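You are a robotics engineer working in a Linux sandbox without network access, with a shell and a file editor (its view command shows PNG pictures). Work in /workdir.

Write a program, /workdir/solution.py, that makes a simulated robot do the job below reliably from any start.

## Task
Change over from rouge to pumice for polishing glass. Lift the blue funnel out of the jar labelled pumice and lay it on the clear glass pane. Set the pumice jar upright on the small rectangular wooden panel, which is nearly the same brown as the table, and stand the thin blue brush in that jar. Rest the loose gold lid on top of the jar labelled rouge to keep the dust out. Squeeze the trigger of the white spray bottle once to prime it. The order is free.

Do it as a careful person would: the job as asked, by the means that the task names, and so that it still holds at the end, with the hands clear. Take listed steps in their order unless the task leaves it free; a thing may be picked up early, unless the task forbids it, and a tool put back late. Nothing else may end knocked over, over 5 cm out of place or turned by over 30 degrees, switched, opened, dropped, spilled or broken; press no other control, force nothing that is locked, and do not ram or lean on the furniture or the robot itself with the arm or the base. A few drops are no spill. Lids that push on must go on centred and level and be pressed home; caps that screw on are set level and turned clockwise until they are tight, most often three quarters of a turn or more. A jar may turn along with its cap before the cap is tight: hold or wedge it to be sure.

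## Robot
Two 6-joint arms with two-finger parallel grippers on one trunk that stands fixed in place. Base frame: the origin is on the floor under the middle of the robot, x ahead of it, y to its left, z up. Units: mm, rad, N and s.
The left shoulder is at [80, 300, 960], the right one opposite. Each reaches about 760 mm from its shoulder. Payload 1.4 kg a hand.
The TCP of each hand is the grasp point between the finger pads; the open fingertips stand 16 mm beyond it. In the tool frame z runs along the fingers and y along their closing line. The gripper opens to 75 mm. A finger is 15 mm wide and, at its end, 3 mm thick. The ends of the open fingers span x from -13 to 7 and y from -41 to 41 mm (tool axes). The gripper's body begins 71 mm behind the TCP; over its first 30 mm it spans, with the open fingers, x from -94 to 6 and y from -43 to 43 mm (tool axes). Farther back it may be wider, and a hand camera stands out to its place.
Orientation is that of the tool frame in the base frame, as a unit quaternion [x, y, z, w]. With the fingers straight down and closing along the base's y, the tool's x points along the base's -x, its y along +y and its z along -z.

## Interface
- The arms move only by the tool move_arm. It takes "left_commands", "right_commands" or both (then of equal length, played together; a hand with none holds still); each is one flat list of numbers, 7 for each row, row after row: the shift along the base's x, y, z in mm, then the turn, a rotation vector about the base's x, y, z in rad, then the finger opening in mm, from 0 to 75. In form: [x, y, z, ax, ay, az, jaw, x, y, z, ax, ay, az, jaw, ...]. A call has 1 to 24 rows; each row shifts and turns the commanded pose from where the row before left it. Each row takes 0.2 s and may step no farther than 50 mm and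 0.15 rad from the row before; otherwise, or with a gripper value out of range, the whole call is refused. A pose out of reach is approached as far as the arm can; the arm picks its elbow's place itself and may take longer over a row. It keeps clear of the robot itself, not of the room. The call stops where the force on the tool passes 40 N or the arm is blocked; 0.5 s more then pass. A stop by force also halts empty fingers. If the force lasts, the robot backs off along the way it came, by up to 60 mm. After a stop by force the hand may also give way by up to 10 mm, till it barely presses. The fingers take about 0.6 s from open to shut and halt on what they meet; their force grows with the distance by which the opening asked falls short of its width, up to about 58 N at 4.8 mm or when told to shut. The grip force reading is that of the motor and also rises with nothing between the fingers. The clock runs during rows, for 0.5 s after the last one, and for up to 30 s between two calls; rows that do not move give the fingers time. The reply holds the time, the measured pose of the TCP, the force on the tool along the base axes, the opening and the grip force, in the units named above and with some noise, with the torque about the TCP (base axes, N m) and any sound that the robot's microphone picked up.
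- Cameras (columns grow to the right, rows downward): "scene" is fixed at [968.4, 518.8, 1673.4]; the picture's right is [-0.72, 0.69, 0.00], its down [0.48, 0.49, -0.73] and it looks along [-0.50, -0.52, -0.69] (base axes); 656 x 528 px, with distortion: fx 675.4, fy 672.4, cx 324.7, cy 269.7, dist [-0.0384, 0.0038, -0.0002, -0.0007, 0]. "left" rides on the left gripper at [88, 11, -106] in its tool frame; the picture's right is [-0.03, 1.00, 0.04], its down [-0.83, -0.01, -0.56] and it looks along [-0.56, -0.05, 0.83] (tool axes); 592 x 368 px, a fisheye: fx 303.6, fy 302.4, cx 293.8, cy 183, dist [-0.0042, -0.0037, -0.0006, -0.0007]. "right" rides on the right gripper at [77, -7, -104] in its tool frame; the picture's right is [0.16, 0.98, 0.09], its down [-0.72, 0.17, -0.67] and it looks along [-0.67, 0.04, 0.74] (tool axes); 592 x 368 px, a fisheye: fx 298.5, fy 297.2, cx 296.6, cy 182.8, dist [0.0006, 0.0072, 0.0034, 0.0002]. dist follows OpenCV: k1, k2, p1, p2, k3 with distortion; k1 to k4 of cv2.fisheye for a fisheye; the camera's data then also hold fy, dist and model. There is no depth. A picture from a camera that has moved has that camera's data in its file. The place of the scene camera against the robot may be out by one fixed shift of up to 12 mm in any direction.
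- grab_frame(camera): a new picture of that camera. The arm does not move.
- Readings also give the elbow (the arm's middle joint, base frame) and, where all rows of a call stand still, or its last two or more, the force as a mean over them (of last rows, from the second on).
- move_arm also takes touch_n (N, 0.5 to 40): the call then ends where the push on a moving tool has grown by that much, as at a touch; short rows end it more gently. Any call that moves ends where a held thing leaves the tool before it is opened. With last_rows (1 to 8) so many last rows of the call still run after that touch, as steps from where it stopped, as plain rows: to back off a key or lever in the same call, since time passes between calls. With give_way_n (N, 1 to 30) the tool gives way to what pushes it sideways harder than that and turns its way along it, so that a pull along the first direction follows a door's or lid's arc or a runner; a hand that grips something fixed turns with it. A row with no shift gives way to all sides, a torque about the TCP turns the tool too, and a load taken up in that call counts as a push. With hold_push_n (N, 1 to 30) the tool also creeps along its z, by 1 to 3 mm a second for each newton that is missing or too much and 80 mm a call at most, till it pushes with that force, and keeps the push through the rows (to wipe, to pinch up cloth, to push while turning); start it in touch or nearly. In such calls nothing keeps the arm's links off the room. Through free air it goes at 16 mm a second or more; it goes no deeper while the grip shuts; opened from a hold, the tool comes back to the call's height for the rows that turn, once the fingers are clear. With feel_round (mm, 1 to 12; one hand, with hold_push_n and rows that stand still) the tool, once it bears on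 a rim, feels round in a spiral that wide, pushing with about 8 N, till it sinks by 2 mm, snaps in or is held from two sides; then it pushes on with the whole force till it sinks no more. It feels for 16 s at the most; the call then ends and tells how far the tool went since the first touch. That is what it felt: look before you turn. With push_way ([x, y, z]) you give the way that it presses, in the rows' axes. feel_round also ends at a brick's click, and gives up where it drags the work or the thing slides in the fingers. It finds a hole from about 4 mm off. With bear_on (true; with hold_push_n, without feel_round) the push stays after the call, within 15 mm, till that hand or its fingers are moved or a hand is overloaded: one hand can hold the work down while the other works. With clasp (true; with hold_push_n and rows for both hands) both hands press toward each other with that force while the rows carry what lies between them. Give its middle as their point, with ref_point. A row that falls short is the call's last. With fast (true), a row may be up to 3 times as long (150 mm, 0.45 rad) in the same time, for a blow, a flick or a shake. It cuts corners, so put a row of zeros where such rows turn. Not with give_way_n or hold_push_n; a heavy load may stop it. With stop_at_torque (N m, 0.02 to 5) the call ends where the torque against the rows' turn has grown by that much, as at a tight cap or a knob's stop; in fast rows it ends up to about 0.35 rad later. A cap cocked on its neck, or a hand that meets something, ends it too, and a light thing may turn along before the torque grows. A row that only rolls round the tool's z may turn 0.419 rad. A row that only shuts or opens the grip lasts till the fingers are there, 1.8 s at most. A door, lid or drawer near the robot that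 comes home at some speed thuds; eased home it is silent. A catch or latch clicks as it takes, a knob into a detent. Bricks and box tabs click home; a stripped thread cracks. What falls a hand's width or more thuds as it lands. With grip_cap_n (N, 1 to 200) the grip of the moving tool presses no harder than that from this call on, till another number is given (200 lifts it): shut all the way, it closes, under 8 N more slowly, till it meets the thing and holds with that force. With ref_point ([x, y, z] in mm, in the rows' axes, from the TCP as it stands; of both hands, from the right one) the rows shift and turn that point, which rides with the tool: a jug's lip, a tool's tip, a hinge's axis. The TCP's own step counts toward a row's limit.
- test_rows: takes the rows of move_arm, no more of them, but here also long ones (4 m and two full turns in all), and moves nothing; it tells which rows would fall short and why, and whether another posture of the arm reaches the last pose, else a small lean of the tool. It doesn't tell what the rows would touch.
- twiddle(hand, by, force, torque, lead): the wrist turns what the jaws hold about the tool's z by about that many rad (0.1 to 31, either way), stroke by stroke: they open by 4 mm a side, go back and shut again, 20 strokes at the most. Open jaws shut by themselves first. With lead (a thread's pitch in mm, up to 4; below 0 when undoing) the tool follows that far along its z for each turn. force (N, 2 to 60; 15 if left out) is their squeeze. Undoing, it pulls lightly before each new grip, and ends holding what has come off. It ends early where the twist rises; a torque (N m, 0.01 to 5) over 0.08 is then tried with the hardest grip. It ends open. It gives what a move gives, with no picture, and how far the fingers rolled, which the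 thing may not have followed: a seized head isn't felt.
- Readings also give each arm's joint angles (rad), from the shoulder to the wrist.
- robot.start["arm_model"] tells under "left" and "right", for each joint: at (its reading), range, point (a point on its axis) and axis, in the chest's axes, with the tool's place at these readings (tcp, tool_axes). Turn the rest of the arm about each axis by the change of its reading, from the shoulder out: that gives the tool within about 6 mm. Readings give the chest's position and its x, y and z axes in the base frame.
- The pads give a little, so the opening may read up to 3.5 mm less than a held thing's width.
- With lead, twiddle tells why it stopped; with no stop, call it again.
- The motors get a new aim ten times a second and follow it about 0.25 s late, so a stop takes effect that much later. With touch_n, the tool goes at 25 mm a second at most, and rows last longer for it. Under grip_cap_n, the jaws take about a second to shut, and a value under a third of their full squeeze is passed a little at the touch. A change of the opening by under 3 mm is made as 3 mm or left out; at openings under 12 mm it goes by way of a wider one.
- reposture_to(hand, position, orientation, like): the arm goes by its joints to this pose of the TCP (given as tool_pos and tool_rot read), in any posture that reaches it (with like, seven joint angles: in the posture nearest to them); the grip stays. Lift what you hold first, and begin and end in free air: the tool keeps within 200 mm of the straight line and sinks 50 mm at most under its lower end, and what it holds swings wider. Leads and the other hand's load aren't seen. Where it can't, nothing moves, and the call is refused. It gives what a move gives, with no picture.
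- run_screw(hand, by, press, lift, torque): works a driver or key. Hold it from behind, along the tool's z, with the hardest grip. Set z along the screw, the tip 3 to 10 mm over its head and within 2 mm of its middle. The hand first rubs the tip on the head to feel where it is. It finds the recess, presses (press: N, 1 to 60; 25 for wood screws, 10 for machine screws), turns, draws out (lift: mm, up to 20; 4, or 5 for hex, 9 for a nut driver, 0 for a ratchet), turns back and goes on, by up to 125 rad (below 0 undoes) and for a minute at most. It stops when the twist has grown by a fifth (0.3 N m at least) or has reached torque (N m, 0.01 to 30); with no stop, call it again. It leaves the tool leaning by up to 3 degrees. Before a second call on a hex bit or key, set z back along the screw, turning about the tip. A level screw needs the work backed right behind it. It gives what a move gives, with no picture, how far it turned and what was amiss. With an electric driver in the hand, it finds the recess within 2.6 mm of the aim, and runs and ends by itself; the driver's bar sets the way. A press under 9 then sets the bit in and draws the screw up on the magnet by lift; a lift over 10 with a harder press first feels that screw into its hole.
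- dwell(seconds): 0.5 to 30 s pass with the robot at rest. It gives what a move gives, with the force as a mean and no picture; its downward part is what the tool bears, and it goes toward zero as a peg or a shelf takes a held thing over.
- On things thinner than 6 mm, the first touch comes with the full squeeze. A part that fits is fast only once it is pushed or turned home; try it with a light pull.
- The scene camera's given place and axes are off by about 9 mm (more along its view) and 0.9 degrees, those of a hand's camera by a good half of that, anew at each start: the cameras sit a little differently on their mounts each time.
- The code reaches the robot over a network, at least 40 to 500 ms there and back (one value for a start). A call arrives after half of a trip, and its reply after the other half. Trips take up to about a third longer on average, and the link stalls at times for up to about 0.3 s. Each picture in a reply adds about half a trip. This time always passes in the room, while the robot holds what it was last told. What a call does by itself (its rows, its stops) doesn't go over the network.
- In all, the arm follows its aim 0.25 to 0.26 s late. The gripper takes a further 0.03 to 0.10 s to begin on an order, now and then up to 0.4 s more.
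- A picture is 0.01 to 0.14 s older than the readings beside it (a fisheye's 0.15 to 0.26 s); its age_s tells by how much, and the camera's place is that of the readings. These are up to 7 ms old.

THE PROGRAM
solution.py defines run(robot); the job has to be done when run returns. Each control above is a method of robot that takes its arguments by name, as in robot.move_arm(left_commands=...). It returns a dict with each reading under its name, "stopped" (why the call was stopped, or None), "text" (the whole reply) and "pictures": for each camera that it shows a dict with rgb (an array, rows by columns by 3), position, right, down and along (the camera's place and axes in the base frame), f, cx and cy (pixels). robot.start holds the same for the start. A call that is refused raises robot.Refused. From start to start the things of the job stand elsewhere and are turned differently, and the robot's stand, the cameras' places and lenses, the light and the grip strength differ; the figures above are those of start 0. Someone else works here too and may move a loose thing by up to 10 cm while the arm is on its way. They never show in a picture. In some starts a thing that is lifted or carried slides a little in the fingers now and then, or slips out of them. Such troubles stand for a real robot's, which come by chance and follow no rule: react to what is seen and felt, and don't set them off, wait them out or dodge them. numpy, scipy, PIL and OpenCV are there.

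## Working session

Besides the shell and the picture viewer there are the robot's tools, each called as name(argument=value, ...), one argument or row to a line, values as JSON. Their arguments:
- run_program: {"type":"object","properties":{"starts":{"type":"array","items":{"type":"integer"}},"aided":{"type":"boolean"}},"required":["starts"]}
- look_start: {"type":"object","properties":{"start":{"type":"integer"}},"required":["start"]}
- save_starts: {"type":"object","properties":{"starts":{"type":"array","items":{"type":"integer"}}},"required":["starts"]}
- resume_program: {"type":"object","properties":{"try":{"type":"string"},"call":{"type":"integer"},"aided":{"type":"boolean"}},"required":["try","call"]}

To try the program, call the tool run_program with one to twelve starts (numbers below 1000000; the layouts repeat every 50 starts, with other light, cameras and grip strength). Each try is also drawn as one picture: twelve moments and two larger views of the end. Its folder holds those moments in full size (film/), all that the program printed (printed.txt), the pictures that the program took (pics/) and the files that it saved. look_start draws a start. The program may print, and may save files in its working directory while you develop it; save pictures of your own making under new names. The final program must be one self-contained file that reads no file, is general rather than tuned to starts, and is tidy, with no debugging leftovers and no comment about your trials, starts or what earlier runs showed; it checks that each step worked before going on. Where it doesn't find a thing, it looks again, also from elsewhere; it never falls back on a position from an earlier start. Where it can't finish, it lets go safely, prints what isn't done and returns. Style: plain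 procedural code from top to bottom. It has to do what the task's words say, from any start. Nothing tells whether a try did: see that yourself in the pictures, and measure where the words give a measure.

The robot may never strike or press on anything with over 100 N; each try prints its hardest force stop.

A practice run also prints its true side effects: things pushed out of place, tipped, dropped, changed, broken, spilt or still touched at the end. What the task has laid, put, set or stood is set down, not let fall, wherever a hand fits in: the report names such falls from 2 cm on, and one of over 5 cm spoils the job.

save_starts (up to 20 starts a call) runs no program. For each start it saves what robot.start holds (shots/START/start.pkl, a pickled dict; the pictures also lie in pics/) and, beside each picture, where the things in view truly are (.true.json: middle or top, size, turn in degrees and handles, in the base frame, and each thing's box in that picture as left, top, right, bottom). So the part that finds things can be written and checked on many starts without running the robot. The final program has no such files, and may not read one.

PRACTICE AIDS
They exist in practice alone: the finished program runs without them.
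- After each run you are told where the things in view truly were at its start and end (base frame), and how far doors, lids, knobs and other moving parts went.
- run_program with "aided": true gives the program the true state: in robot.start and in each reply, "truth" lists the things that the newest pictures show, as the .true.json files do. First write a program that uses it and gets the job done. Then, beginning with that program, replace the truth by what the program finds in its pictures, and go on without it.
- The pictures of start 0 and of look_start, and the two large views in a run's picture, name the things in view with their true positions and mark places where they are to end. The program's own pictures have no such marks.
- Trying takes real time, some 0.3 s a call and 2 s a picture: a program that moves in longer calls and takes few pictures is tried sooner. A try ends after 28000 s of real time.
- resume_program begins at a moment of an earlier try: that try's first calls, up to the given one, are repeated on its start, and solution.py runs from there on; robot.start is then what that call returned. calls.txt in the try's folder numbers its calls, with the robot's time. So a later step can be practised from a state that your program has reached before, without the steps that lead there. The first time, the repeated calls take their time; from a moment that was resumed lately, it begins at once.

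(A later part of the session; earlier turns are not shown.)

```bash
cd /workdir && cat src/d_motion.py src/e_look.py src/z_dev.py src/zz_fault.py
```

```text
# ---------------------------------------------------------------- moving

PARKED = [0.55, -0.3, 1.25, 1.7, 0, 0]
LOW_CLUTTER = 25


def read_tool(reply, hand):
    return pose(reply[hand + '_tool_pos'], Rotation.from_quat(reply[hand + '_tool_rot']).as_rotvec())


def note_readings(w, reply):
    for hand in HANDS:
        w.joints[hand] = inverse(w.arms[hand], read_tool(reply, hand))
        w.gaps[hand] = reply[hand + '_finger_gap']


def follow(w, hand, aims, opening=None, pace=35, still=0, **options):
    """Leads a hand's commanded pose through the aims. Raises RuntimeError where the robot stops by itself."""
    if opening is not None:
        w.openings[hand] = opening
    rows = []
    for aim in aims:
        step = difference(w.aims[hand], aim)
        count = 1 + int(max(length(step[:3]), 250 * length(step[3:])) / pace)
        rows += [[*step / count, w.openings[hand]]] * count
        w.aims[hand] = aim
    rows += [[0, 0, 0, 0, 0, 0, w.openings[hand]]] * still
    for first in range(0, len(rows), 24):
        part = np.array(rows[first:first + 24], float)
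        reply = w.robot.move_arm(**{hand + '_commands': part.ravel().tolist()}, **options)
        note_readings(w, reply)
        stir_play(w, hand, length(part[:, :3]).sum())
        if reply['stopped']:
            w.aims[hand] = read_tool(reply, hand)
            raise RuntimeError(f'the {hand} arm stopped: {reply["stopped"]}')


def lag(w, hand):
    """How far the soft arm rests from its commanded place."""
    return forward(w.arms[hand], w.joints[hand])[:3, 3] - w.aims[hand][:3, 3]


def joints_for(w, hand, target):
    """The joint readings at which the hand truly is at the target."""
    arm, errors = w.arms[hand], w.belief[0][ENTRIES[hand + ' arm']]
    joints = inverse(arm, np.linalg.inv(arm_errors(arm, errors, np.zeros(6))[1]) @ target)
    return joints - arm_errors(arm, errors, joints)[0]


def nudge(w, hand, step, **options):
    """Shifts and turns a hand's commanded pose, no farther than the arm reaches."""
    arm = w.arms[hand]
    joints = np.clip(inverse(arm, advance(w.aims[hand], step)), arm.low - 0.015, arm.high + 0.015)
    follow(w, hand, [forward(arm, joints)], **{'pace': 16, **options})


def glide(w, hand, target, across=2.0, upward=3.0):
    """Goes straight to a target, and on until the soft arm is there within the given errors."""
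    first_lag = lag(w, hand)
    for _ in range(10):
        error = difference(where(w, hand), target)
        if length(error[:2]) < across and abs(error[2]) < upward and length(error[3:]) < 0.03:
            return
        if min(length(lag(w, hand)), length(lag(w, hand) - first_lag)) > 45:
            nudge(w, hand, np.r_[lag(w, hand) - first_lag, 0, 0, 0])
            raise RuntimeError(f'something holds the {hand} hand back')
        nudge(w, hand, error * (1 if length(error[:3]) > 4 else 0.8))
    DEBUG('glide short', hand, error)
    if length(difference(where(w, hand), target)[:3]) > across + upward + 5:
        raise RuntimeError(f'the {hand} hand does not get to its aim')


def sink(w, hand, target, beyond):
    """Sinks in short steps till something bears the hand or it is under the target. Gives the height that is left."""
    heights = []
    for _ in range(32 + int((where(w, hand) - target)[2, 3] / 2.5)):
        error = difference(where(w, hand), target)
        heights.append(-error[2])
        halted = len(heights) > 3 and heights[-4] - heights[-1] < 2
        if heights[-1] < -beyond or halted and lag(w, hand)[2] > (0 if heights[-1] < 3 else 16):
            break
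        nudge(w, hand, np.r_[np.clip(0.6 * error[:2], -1.5, 1.5) * (not halted), -2.5, 0, 0, 0])
    DEBUG('lower', np.array(heights))
    return heights[-1]


def lower(w, hand, target, beyond=3.0):
    if where(w, hand)[2, 3] > target[2, 3] + 18:
        glide(w, hand, pose(11 * UP) @ target, 1.5, 6)
    return sink(w, hand, target, beyond)


def surroundings(w, hand, touched=()):
    """Search trees of what a hand has to keep clear of: of all of it, and of all but the things it is to touch."""
    other = next(side for side in HANDS if side != hand)
    balls = arm_balls(w, other, w.joints[other], w.gaps[other])
    clouds = {name: carry(where(w, name), SHAPES[name].cloud) for name in w.known if w.held.get(name) != hand}
    clouds[other] = (balls[:, None, :3] + (balls[:, None, 3:] + 20) * np.r_[np.eye(3), -np.eye(3)]).reshape(-1, 3)
    return [cKDTree(np.concatenate([clouds[name] for name in clouds if name not in but])) for but in ((), touched)]


def load_of(w, hand):
    """Points of what a hand holds, in the tool's frame."""
    clouds = [carry(own_place(w.belief[0], name), SHAPES[name].cloud) for name in w.held if w.held[name] == hand]
    return clouds[0][::1 + len(clouds[0]) // 150] if clouds else np.zeros((0, 3))


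def room(w, hand, joints, gap, trees, load, floor=0):
    """How far a hand, its arm and its load stay from the things and from a floor this high over the table."""
    balls = arm_balls(w, hand, joints, gap)
    points = carry(true_tool(w, w.belief[0], hand, joints), load)
    near = np.r_[balls[:10], np.c_[points, np.zeros(len(points))]]
    apart = [(tree.query(part[:, :3], distance_upper_bound=90)[0] - part[:, 3]).min()
             for tree, part in zip(trees, (balls[10:], near))]
    lowest = balls[10:] if floor == 0 else np.r_[balls, near]
    return min(*apart, (lowest[:, 2] - lowest[:, 3]).min() - table_height(w) - floor)


def awkwardness(w, hand, poses, gap, trees, load):
    """What it costs a hand to take these poses: infinite if it can't, more where it is cramped or stretched."""
    arm, all_joints, cost = w.arms[hand], [], 0
    for target in poses:
        all_joints.append(joints_for(w, hand, target))
        if not within_reach(arm, all_joints[-1]):
            return np.inf
    for joints in all_joints:
        clear = room(w, hand, joints, gap, trees, load)
        if clear < 1:
            return np.inf
        to_limits = np.minimum(joints - arm.low, arm.high - joints) / [0.1, 0.1, 0.75, 0.1, 0.1, 0.1]
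        cost = max(cost, 3 * max(1 - clear / 25, 0) ** 2 + 2 * (np.maximum(1 - to_limits, 0) ** 2).sum())
    return cost


def raised(arm, joints, back, fold):
    """The joints with the shoulder drawn back and the elbow folded, the hand sloping as before where it can."""
    return np.clip(joints + [0, -back, fold, back - fold, 0, 0], np.maximum(arm.low, [-9, -0.45, 0.2, -9, -9, -9]),
                   arm.high - 0.03)


def travel(w, hand, goal, opening=None):
    """Goes to the goal joints by a way that keeps clear of the things. Tells whether there is one."""
    arm, start = w.arms[hand], np.clip(w.joints[hand], w.arms[hand].low, w.arms[hand].high)
    trees, load, gap = surroundings(w, hand), load_of(w, hand), max(w.gaps[hand], opening or 0)
    routes = [[start, goal]]
    for lift in product((0.1, 0.2, 0.35, 0.55, 0.8, 1.1), (-0.4, 0, 0.3, 0.7)):
        first, middle, last = (raised(arm, joints, *lift) for joints in (start, (start + goal) / 2, goal))
        routes += [[start, *via, goal] for via in ([first], [middle], [last], [first, last])]
    floor = 5 if 'pumice jar' in w.held else LOW_CLUTTER
    if 'pumice jar' not in w.held:
        first, last = (np.r_[joints[0], PARKED[1:]] for joints in (start, goal))
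        routes += [[start, *via, goal] for via in ([first], [last], [first, last])]
    needed = min(8, *(room(w, hand, joints, gap, trees, load, floor) - 2 for joints in (start, goal)))
    best, least = None, np.inf
    for route in routes:
        legs = length(np.diff(route, axis=0) * [500, 500, 350, 240, 170, 120])
        path = np.concatenate([np.linspace(a, b, int(leg / 22) + 2)[1:] for a, b, leg in zip(route, route[1:], legs)])
        cost = legs.sum()
        for joints in path:
            if cost < least:
                clear = room(w, hand, joints, gap, trees, load, floor)
                cost += np.inf if clear < needed else 0.5 * max(28 - clear, 0) ** 2
        if cost < least:
            best, least = path, cost
    DEBUG('travel', hand, least)
    if best is not None:
        follow(w, hand, [forward(arm, joints) for joints in best], opening, still=1)
        if length(lag(w, hand)) > 45:
            w.aims[hand] = forward(arm, w.joints[hand])
            return False
    return best is not None


def go_near(w, hand, target, opening=None):
    """Travels to a true pose, or glides there if it is close."""
    if length(difference(where(w, hand), target) * [1, 1, 1, 150, 150, 150]) < 20 and opening in (None, w.openings[hand]):
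        glide(w, hand, target, 3, 5)
    elif not travel(w, hand, joints_for(w, hand, target), opening):
        raise RuntimeError(f'no clear way for the {hand} hand')


def mirrored(hand, joints):
    return np.array(joints) * [HANDS[hand], 1, 1, 1, HANDS[hand], HANDS[hand]]


def park(w, hand):
    goal = mirrored(hand, PARKED)
    if hand not in w.held.values() and np.abs(w.joints[hand] - goal).max() > 0.1:
        travel(w, hand, goal)


def make_way_for(w, hand):
    park(w, next(other for other in HANDS if other != hand))


# ---------------------------------------------------------------- looking

DRAWN_IN_VIEWS = [([-0.1, -0.03, 1.27, 1.72, 0, 0], 75), ([-0.55, -0.12, 1.1, 1.72, 0, 0], 75)]
FARTHER_VIEWS = [([0.15, 0.38, 0.62, 1.72, 0, 1.2], 14), ([-0.75, 0.15, 0.8, 1.72, 0.2, -0.7], 14),
                 ([0.35, 0.1, 0.8, 1.72, 0, 0.5], 14), ([-0.35, 0.35, 0.5, 1.7, 0, 0], 75)]
TABLE_MIDDLE = np.array([580, 0])
GONE = -0.12


def pictures_from(w, views):
    """Takes each free hand to the views that it can get to, for a picture from each."""
    pictures = []
    for hand in HANDS:
        if hand not in w.held.values():
            for joints, opening in views:
                if travel(w, hand, mirrored(hand, joints), opening):
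                    pictures.append(take_picture(w, hand))
            if views is not DRAWN_IN_VIEWS:
                park(w, hand)
    return pictures


def fit_mount(w, hand, pictures):
    """Finds how a hand's camera sits from its view of the fingers, trying it nearer to them and farther off."""
    (x, cov), own = w.belief, [picture for picture in pictures if picture.camera == hand]
    along_view = np.arange(len(x)) == ENTRIES[hand][2]
    fits = [weigh(w, (x + nearer * along_view, cov), own[::order], hand)
            for nearer, order in product(range(-20, 21, 5), (1, -1))]
    w.belief = max(fits, key=lambda fit: fit[1])[0]
    DEBUG('mount', hand, max(fit[1] for fit in fits), w.belief[0][ENTRIES[hand][:3]])


def survey(w):
    """Finds how the cameras sit and where the things are: first the tall ones, from a safe distance."""
    pictures = [take_picture(w, 'scene', w.robot.start)]
    for hand in HANDS:
        nudge(w, hand, np.r_[max(table_height(w) + 130 - where(w, hand)[2, 3], 0) * UP, 0, 0, 0], pace=35)
    pictures = pictures_from(w, DRAWN_IN_VIEWS) + pictures
    for hand in HANDS:
        fit_mount(w, hand, pictures)
    for name in ('funnel', 'bottle'):
        locate(w, pictures, name, TABLE_MIDDLE, 700, 0.3)
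    for views, to_beat in ((FARTHER_VIEWS[:1], 0.9), (FARTHER_VIEWS[1:], 0.4)):
        missing = [name for name in SHAPES if name not in {*w.known, 'pumice jar'}]
        if missing:
            more = pictures_from(w, views) + [take_picture(w, 'scene')]
            for name in sorted(w.known):
                w.belief = weigh(w, w.belief, more, name)[0]
            pictures += more
        for name in missing:
            support = locate(w, pictures, name, TABLE_MIDDLE, 700, to_beat)
            DEBUG('found', name, support)


def update(w, cameras, wanted=()):
    """Follows the things in new pictures, and searches round any that is wanted or seems gone. Gives their support."""
    pictures, supports = [take_picture(w, camera) for camera in cameras], {}
    for name in sorted(w.known, key=lambda name: (name in wanted, name in w.held, name)):
        if name in w.held:
            loosen(w, name, [2.5, 0.3, 2.5, 0.02, 0.08, 0.02])
        elif name in wanted:
            loosen(w, name, [1, 1])
        belief, support = weigh(w, w.belief, pictures, name)
        elsewhere = name not in w.held and (name in wanted or support < GONE) and locate(
            w, pictures, name, where(w, name)[:2, 3], 110, max(support + 0.1 * len(pictures), 0.2))
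        if not elsewhere and support > 0:
            w.belief = belief
        supports[name] = elsewhere or support
        DEBUG('update', name, support, elsewhere, wanted)
    DEBUG('updated', pictures)
    return supports


def search(w, name):
    """Looks for a thing that is not where it was: from the fixed camera and the hands, then from elsewhere."""
    last_place = where(w, name)[:2, 3]
    pictures = [take_picture(w, camera) for camera in ('scene', *HANDS)]
    for views, *area, to_beat in (((), last_place, 220, 0.45), (DRAWN_IN_VIEWS, TABLE_MIDDLE, 700, 0.7),
                                  (FARTHER_VIEWS, TABLE_MIDDLE, 700, 0.4)):
        if views:
            pictures += pictures_from(w, views) + [take_picture(w, 'scene')]
        support = locate(w, pictures, name, *area, to_beat)
        DEBUG('found', name, support)
        DEBUG('updated', pictures)
        if support:
            return
    raise RuntimeError(f'the {name} is not found')


def still_there(w, hand, name, tolerance=np.inf, enough=0.02):
    """Looks at a thing, first with a hand's camera. Tells whether it is within the tolerance of where it was."""
    before = carry(where(w, name), SHAPES[name].middle)
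    if update(w, [hand], [name])[name] < enough and update(w, ['scene'], [name])[name] < 0.05:
        search(w, name)
    return length(carry(where(w, name), SHAPES[name].middle) - before) < tolerance




# ---- development wrapper
import pickle as _pk, time as _time, traceback as _tb
_D = SimpleNamespace(w=None, log=[], lines=[], truth={}, upd=[], hook=None, replay=False, snaps={}, seen={}, t0=_time.process_time())
_TN = {'funnel': 'funnel', 'rouge jar': 'jar of rouge', 'pumice jar': 'jar of pumice', 'lid': 'lid', 'brush': 'art brush', 'pane': 'spare glass pane', 'panel': 'spare floor panel', 'bottle': 'spray bottle'}
def _f(v):
    if isinstance(v, np.ndarray): return '[' + ' '.join(('%.1f' if abs(x) >= 1 else '%.2f') % x for x in v.ravel()) + ']'
    if isinstance(v, (float, np.floating)): return '%.2f' % v
    return str(v)
def _say(*a):
    if _D.upd: _D.lines.append('      saw ' + ', '.join(_D.upd)); _D.upd.clear()
    if a: _D.lines.append('%3d ' % (len(_D.log) - 1) + ' '.join(_f(x) for x in a))
def DEBUG(kind, *a):
    w = _D.w
    if _D.hook: _D.hook(kind, *a)
    if kind == 'wake': _D.w = a[0]
    elif kind in ('cand', 'travel'):
        if kind == 'travel' and a[1] > 4000: _say(kind, *a)
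    elif kind == 'picture': w.robot.grab_frame(camera=a[0], extra=True)
    elif kind == 'update':
        n, s, moved, wanted = a
        if n in wanted or n in w.held: _D.upd.append('%s %.2f %s%s' % (n.upper(), s, _f(own_place(w.belief[0], n)[:3, 3]), ' MOVED %.2f' % moved if moved else ''))
        elif s < -0.03 or moved: _D.upd.append('%s %.2f%s' % (n, s, ' MOVED %.2f %s' % (moved, _f(where(w, n)[:3, 3])) if moved else ''))
    elif kind == 'updated':
        for p in a[0]:
            _D.snaps[p.index] = dict(x=w.belief[0].copy(), known=set(w.known), held=dict(w.held), joints=p.joints, plays=p.plays, gaps=p.gaps, handled=set(w.handled))
            if p.camera in HANDS and len(a[0]) == 1: _D.upd.append('play ' + _f(np.round(w.belief[0][ENTRIES[p.plays[p.camera]]] * [1e3, 1, 1, 1, 1e3, 1e3, 1e3], 1)).replace('0 ', ' '))
    elif kind == 'ease':
        t = {t['name']: t for t in _D.log[-1][2].get('truth', [])}; u = ' '.join(x for x in _D.upd if not x.startswith('LID')); _D.upd.clear()
        _say('ease', a[0], 'tilt %.1f' % np.degrees(length(where(w, 'lid')[:2, 2])), *(['true', (np.array(t['jar of rouge']['centre']) - t['lid']['centre'] + [0, 0, 38]).astype(int).tolist(), t['lid']['tilt']] if {'lid', 'jar of rouge'} <= set(t) else []), 'sw %.1f' % a[1], u)
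    elif kind == 'in place':
        if _D.seen.get(a[0]) != _f(np.round(a[1] / 3)) and length(a[1]) < 70: _say(kind, *a)
        _D.seen[a[0]] = _f(np.round(a[1] / 3))
    elif kind == 'found': _say(kind, *a, own_place(w.belief[0], a[0])[:3, 3])
    elif kind == 'grip': _say(kind, a[0], a[2], *([a[1][0], joints_for(w, *a[1][:2]), *[difference(where(w, a[0]), m @ where(w, a[0])) for m in a[1][2:] if m is not None]] if a[1][0] else []))
    else: _say(kind, *a)
class _Rec:
    def __init__(s, robot): s.r = robot; s.start = robot.start; s.Refused = robot.Refused; _D.log.append(('start', {}, robot.start))
    def __getattr__(s, n):
        def call(**k):
            _say()
            extra = k.pop('extra', False)
            r = getattr(s.r, n)(**k, **({'extra': extra} if _D.replay and n == 'grab_frame' else {})); _D.log.append((n, dict(k, extra=extra), dict(r, pictures={c: dict(p, rgb=None) for c, p in r.get('pictures', {}).items()}))); return r
        return call
_run = run
_take = take_picture
def take_picture(w, camera, reply=None):
    p = _take(w, camera, reply); p.index = 0 if reply else len(_D.log) - 1
    return p
def run(robot):
    _D.log.clear(); _D.lines.clear()
    try: _run(_Rec(robot))
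    except Exception: _say(_tb.format_exc()); print(_tb.format_exc()[-400:])
    finally:
        _say('end cpu', _time.process_time() - _D.t0)
        if not _D.replay:
            with open('dbg.log.json', 'w') as f: f.write('\n'.join(_D.lines) + '\n')
            with open('dbg.txt', 'w') as f: f.write('\n'.join(_D.lines) + '\n')
            slim = [(n, k, dict(r, pictures={c: dict(p, rgb=None) for c, p in r.get('pictures', {}).items()})) for n, k, r in _D.log]
            with open('log.pkl', 'wb') as f: _pk.dump(slim, f)
            with open('snaps.pkl', 'wb') as f: _pk.dump(_D.snaps, f)

# ---- practice only: drops each thing once on purpose, to exercise the recovery
_FAULTS = ['lid', 'funnel', 'pumice jar', 'brush']
def _fault(kind, *a):
    if kind == 'line up' and a[0] in _FAULTS:
        _FAULTS.remove(a[0]); w = _D.w; hand = w.held[a[0]]; rng = np.random.default_rng(int(w.belief[0][0] * 1e4))
        part = rng.uniform(0, 0.6); _say('FAULT', a[0], part)
        if a[0] == 'funnel': part = rng.choice([0, 0.8])
        nudge(w, hand, np.r_[part * a[1][:2] * (0.5 if a[0] in ('lid', 'brush') else 1), 10, 0, 0, 0])
        if a[0] == 'pumice jar':
            t = where(w, hand); nudge(w, hand, np.r_[0, 0, 15, t[:3, 2] * rng.choice([-1.6, 1.6])]); nudge(w, hand, np.r_[0, 0, 0, t[:3, 1] * rng.uniform(0, 0.3)])
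        follow(w, hand, [], 75, still=3); nudge(w, hand, np.r_[0, 0, 30, 0, 0, 0]); follow(w, hand, [], 0, still=3)
        raise RuntimeError('FAULT ' + a[0])
_D.hook = _fault
```

```bash
cd /workdir && cat src/a_base.py src/b_shapes.py
```

```text
"""Change over from rouge to pumice: funnel to the pane, jar to the panel, brush in, lid on, one squeeze.

Every thing is known by its outline. One Kalman filter holds the places of the things together with the errors of
the cameras and of the arms, and each picture refines it. Units are mm, rad and N. A pose is a 4 x 4 matrix.
"""
from itertools import product
from types import SimpleNamespace

import cv2
import numpy as np
from scipy.spatial import Delaunay, cKDTree
from scipy.spatial.transform import Rotation

HANDS = {'left': 1, 'right': -1}
UP = np.array([0.0, 0.0, 1.0])


# ---------------------------------------------------------------- geometry

def length(v):
    return np.linalg.norm(v, axis=-1)


def unit(v):
    v = np.asarray(v, float)
    return v / np.maximum(length(v), 1e-12)[..., None]


def pose(shift=(0, 0, 0), turn=(0, 0, 0)):
    result = np.eye(4)
    result[:3, :3] = cv2.Rodrigues(np.array(turn, float))[0]
    result[:3, 3] = shift
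    return result


def carry(frame, points):
    return np.asarray(points, float) @ frame[:3, :3].T + frame[:3, 3]


def difference(start, end):
    """The shift and the rotation vector that lead from one pose to another, in base axes."""
    return np.r_[end[:3, 3] - start[:3, 3], Rotation.from_matrix(end[:3, :3] @ start[:3, :3].T).as_rotvec()]


def advance(start, step):
    result = pose(turn=step[3:]) @ start
    result[:3, 3] = start[:3, 3] + step[:3]
    return result


def tool_at(point, heading, pitch):
    """A tool pose whose fingers lean from straight down by pitch, towards heading, and close level."""
    return pose(point, heading * UP) @ pose(turn=(0, np.pi - pitch, 0))


def bearing(v):
    return np.arctan2(v[1], v[0])


# ---------------------------------------------------------------- the arms
# Joints are: yaw, shoulder (from upright), elbow (from straight), wrist pitch, swing and roll.

def read_arm(model, chest):
    points, axes = np.array(model['point']) + chest, unit(model['axis'])
    tool = pose(np.array(model['tcp']) + chest)
    tool[:3, :3] = np.array(model['tool_axes']).T
    wrist = points[6] + axes[6] * ((points[5] - points[6]) @ axes[6])
    links = np.diff([points[1], points[3], points[4], wrist], axis=0)
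    arm = SimpleNamespace(base=np.r_[points[0, :2], points[1, 2]], links=length(links),
                          offset=(points[1] - points[0]) @ np.cross(axes[1], UP),
                          wrist=carry(np.linalg.inv(tool), wrist))
    used = [0, 1, 3, 4, 5, 6]
    sense = np.sign((axes[used] * [UP, axes[1], axes[1], axes[1], np.cross(links[2], axes[1]), tool[:3, 2]]).sum(1))
    limits = (np.array(model['range']).T - model['at'])[:, used] * sense + inverse(arm, tool)
    arm.low, arm.high = limits.min(0) + 0.02, limits.max(0) - 0.02
    arm.low[2] = 0.1
    return arm


def inverse(arm, tool):
    """The joints for a tool pose. The elbow comes out almost straight where the pose is out of reach."""
    reach = carry(tool, arm.wrist) - arm.base
    yaw = bearing(reach)
    x, y, z = (pose(turn=-yaw * UP) @ tool)[:3, :3].T
    pitch = (np.arctan2(z[0], z[2]) + 1) % (2 * np.pi) - 1
    under = np.array([np.cos(pitch), 0, -np.sin(pitch)])
    upper, fore, last = arm.links
    out, up = length(reach[:2]) - arm.offset - last * np.sin(pitch), reach[2] - last * np.cos(pitch)
    elbow = np.arccos(np.clip((out ** 2 + up ** 2 - upper ** 2 - fore ** 2) / (2 * upper * fore), -1, 0.996))
    shoulder = np.arctan2(out, up) - np.arctan2(fore * np.sin(elbow), upper + fore * np.cos(elbow))
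    return np.array([yaw, shoulder, elbow, pitch - shoulder - elbow, np.arcsin(np.clip(z[1], -1, 1)),
                     np.arctan2(-y @ under, x @ under)])


def skeleton(arm, joints):
    """Where the elbow, the end of the forearm and the wrist are."""
    ahead = np.array([np.cos(joints[0]), np.sin(joints[0]), 0])
    slopes = np.cumsum(joints[1:4])[:, None]
    links = arm.links[:, None] * (np.sin(slopes) * ahead + np.cos(slopes) * UP)
    return arm.base + arm.offset * ahead + np.cumsum(links, axis=0)


def forward(arm, joints):
    return (pose(skeleton(arm, joints)[2], joints[0] * UP) @ pose(turn=(0, joints[1:4].sum(), 0))
            @ pose(turn=(-joints[4], 0, 0)) @ pose(turn=joints[5] * UP) @ pose(-arm.wrist))


def within_reach(arm, joints):
    return bool(np.all((joints >= arm.low) & (joints <= arm.high)))


def arm_errors(arm, errors, joints):
    """What the motors don't read: the joints' offsets and sag, and the misplacement of the arm's foot."""
    elbow, fore, wrist = np.cumsum(arm.links * np.sin(np.cumsum(joints[1:4]))) / 1000
    hand = wrist + 0.046 * np.sin(joints[1:4].sum()) - 0.044 * np.cos(joints[1:4].sum())
    load = 1.2 * (hand - np.array([0, elbow, fore])) + [1.1 * elbow + 0.5 * fore, 0.5 * (fore - elbow), 0]
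    shift = errors[9:12] + [240 * errors[3], -70 * errors[4], 0]
    return errors[:6] + np.r_[0, errors[6:9] * load, 0, 0], pose(arm.base + shift, errors[12:]) @ pose(-arm.base)


# ---------------------------------------------------------------- the shapes
# A kind of edge is told by how the picture changes from outside to inside, and by the colour inside.
# Columns 0 to 3 weigh the change: of light either way, to more light, to green from red, to blue from green.
# Columns 4 to 6 weigh the same two tints inside, plus a constant. Column 7 is how well the shape is known.

BLUE, GOLD, FOLD, GREEN, TEAL, WHITE, WOOD, GREY, GLASS, PALE, UNSEEN = range(11)
EDGE_KINDS = np.float32([[0.3, 0, 0.4, 1, 0, 25, 2, 0.2],
                         [0.6, 0.1, 0.6, -1.2, 0, -18, -3.6, 0.1],
                         [0.8, 0.2, 0, 0, 0, 0, 9, 0.4],
                         [0.15, 0, 1.5, 0, 20, -20, 3, 0.5],
                         [0.3, 0, 1, 0, 15, 0, 2, 0.4],
                         [0.4, 0.4, 0.5, 0, 10, 10, 7, 1],
                         [1.6, 0, 0, 0, -24, 12, -1.8, 0.3],
                         [0.6, -0.2, 0.6, 0, 0, 0, 9, 0.1],
                         [1, 0, 0.3, 0, 0, 0, 9, 1.5],
                         [0.2, 0.1, 1, 0, 12, 0, 5, 1.3]])


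def loft(rings, kind, fold=(0, UNSEEN), spacing=4):
    """Samples of the edges of the surface through some rings.

    A row holds the point, the piece of edge, the normals of its two faces, its kind as part of the outline
    and its kind where both faces are in view. fold gives the ring that shows in the latter way, and its kind.
    """
    ring = np.asarray(rings, float)
    onward = np.roll(ring, -1, 1)
    faces = unit(np.cross(onward[1:] - ring[:-1], ring[1:] - onward[:-1]))
    edges = []
    for i, j in np.ndindex(faces.shape[:2]):
        if faces[i, j] @ faces[i, j - 1] < 0.99999:
            edges.append((ring[i, j], ring[i + 1, j], faces[i, j], faces[i, j - 1], UNSEEN))
        if i and (ring[i + 1, j] - ring[i, j]) @ faces[i - 1, j] < 0:
            edges.append((ring[i, j], onward[i, j], faces[i, j], faces[i - 1, j], fold[1] if i == fold[0] else UNSEEN))
    samples = []
    for a, b, face, other, shows in edges:
        n = max(1, round(length(b - a) / spacing))
        samples += [[*(a + (b - a) * (k + 0.5) / n), *((b - a) / n), *face, *other, kind, shows] for k in range(n)]
    return np.array(samples)


def lathe(profile, kind, sides=36, **options):
    """A round part from (radius, z) pairs, or an oval one from (x radius, y radius, z)."""
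    a = np.arange(sides) * 2 * np.pi / sides
    return loft([np.c_[p[0] * np.cos(a), p[-2] * np.sin(a), np.full(sides, p[-1])] for p in profile], kind, **options)


def oblong(profile, kind, **options):
    return loft([[(x, y, z), (-x, y, z), (-x, -y, z), (x, -y, z)] for x, y, z in profile], kind, **options)


def slab(corners, half_width, kind):
    """A part of even width along y, from its (x, z) corners."""
    corners = np.array(corners, float)
    along = unit(np.roll(corners, -1, 0) - corners) + unit(corners - np.roll(corners, 1, 0))
    inset = corners + 0.1 * along[:, ::-1] * [-1, 1]
    rings = zip((inset, corners, corners, inset), np.array([1, 1, -1, -1]) * half_width)
    return loft([np.insert(ring, 1, y, axis=1) for ring, y in rings], kind, spacing=2.5)


def shape(*parts):
    """The edges that can be seen, and a thin cloud of points on each part for keeping clear of it."""
    edges = np.concatenate(parts)
    clouds = [part[np.unique(np.round(part[:, :3] / 8), axis=0, return_index=True)[1], :3] for part in parts]
    return SimpleNamespace(edges=edges[edges[:, 12] != UNSEEN], parts=clouds, cloud=np.concatenate(clouds),
                           middle=(edges[:, :3].min(0) + edges[:, :3].max(0)) / 2)


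JAR = (lathe([(21.7 + 2.2 * np.cos(a), 62.6 + 1.6 * np.sin(a)) for a in np.arange(10) * np.pi / 4], GOLD),
       lathe([(28.1, 8), (28.1, 48)], GLASS),
       lathe([(0, 0), (27, 0), (28, 55), (21, 62), (21, 78), (0, 78)], UNSEEN))
SHAPES = {
    'funnel': shape(lathe([(0, 0), (57.7, 0), (57.7, 5.7), (8.2, 72.7)], BLUE),
                    lathe([(8.2, 72.7), (5.9, 124.2), (0, 124.2)], BLUE, 16)),
    'rouge jar': shape(*JAR),
    'pumice jar': shape(*JAR, lathe([(0, 2.5), (23, 2.5), (25.5, 5), (26, 50), (0, 50)], PALE)),
    'lid': shape(lathe([(0, 0), (23.45, 0), (23.45, 14), (0, 14)], GOLD, fold=(2, FOLD))),
    # Only the ends of the handle and the ferrule tell where the brush lies along its length, so they count manifold.
    'brush': shape(lathe([(2.3, -112.3), (3.3, -70), (4.1, -25), (5, 20), (4.2, 52)], BLUE, 12),
                   lathe([(0, -112.3), (2.3, -112.3), (2.3, -112.2)], BLUE, 8).repeat(7, 0),
                   lathe([(4.2, 52), (4.2, 52.1), (0, 52.1)], BLUE, 8).repeat(7, 0),
                   lathe([(3.9, 54), (3.3, 80)], WHITE, 12).repeat(2, 0),
                   lathe([(3.3, 80), (4, 92), (1, 112)], UNSEEN, 12)),
    'pane': shape(oblong([(72, 52.2, 0), (76.2, 56.4, 0), (76.2, 56.4, 4.3), (72, 52.2, 4.3), (72, 52.2, 0),
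                          (76.2, 56.4, 0)], GREEN, spacing=7)),
    'panel': shape(oblong([(0, 0, 0), (64.6, 42.4, 0), (64.6, 42.4, 8.8), (0, 0, 8.8)], WOOD, fold=(2, FOLD))),
    'bottle': shape(lathe([(0, 0, 0), (51, 26.6, 0), (53.9, 29.6, 6), (54.4, 32.4, 50), (54.5, 31.9, 95),
                           (48.6, 29, 114), (37.6, 23.5, 134), (25.9, 21, 156)], WHITE, spacing=7),
                    lathe([(25.9, 21, 156), (17.4, 171), (13.9, 183), (13.9, 203)], WHITE, spacing=7),
                    lathe([(15.75, 205.2), (15.8, 205.4), (15.8, 221.5)], TEAL, 24, spacing=2.5, fold=(1, TEAL)),
                    slab([(38.9, 199), (42.8, 199), (45.8, 218.2), (39.8, 239.5), (31.3, 239.5), (40.5, 218.2)],
                         6.1, TEAL),
                    slab([(43.4, 248.8), (56.4, 248.8), (56.4, 264.2), (43.4, 264.2)], 6.7, TEAL),
                    slab([(-33.6, 222.4), (-15.1, 233.8), (10, 235.7), (43.4, 245), (43.4, 267), (-22.4, 263.5),
                          (-31.4, 256.8), (-39.7, 227.6)], 10.8, WHITE)),
}
FINGER = loft([[(front, thick, z), (back, thick, z), (back, 0, z), (front, 0, z)] for front, back, thick, z in [
    (7.9, -45.4, 17.6, -40), (7.6, -39, 14.5, -32), (7, -28, 7.3, -14), (6.5, -19.3, 4.8, 0), (6.1, -9.2, 3, 12),
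    (6, -5.2, 2.3, 16), (1, 0, 1, 16.01)]], GREY, spacing=3)


def finger_edges(gap):
    one = FINGER.copy()
    one[:, 1] += gap / 2 + 0.7
    other = one.copy()
    other[:, 1:12:3] *= -1
    return np.r_[one, other]
```

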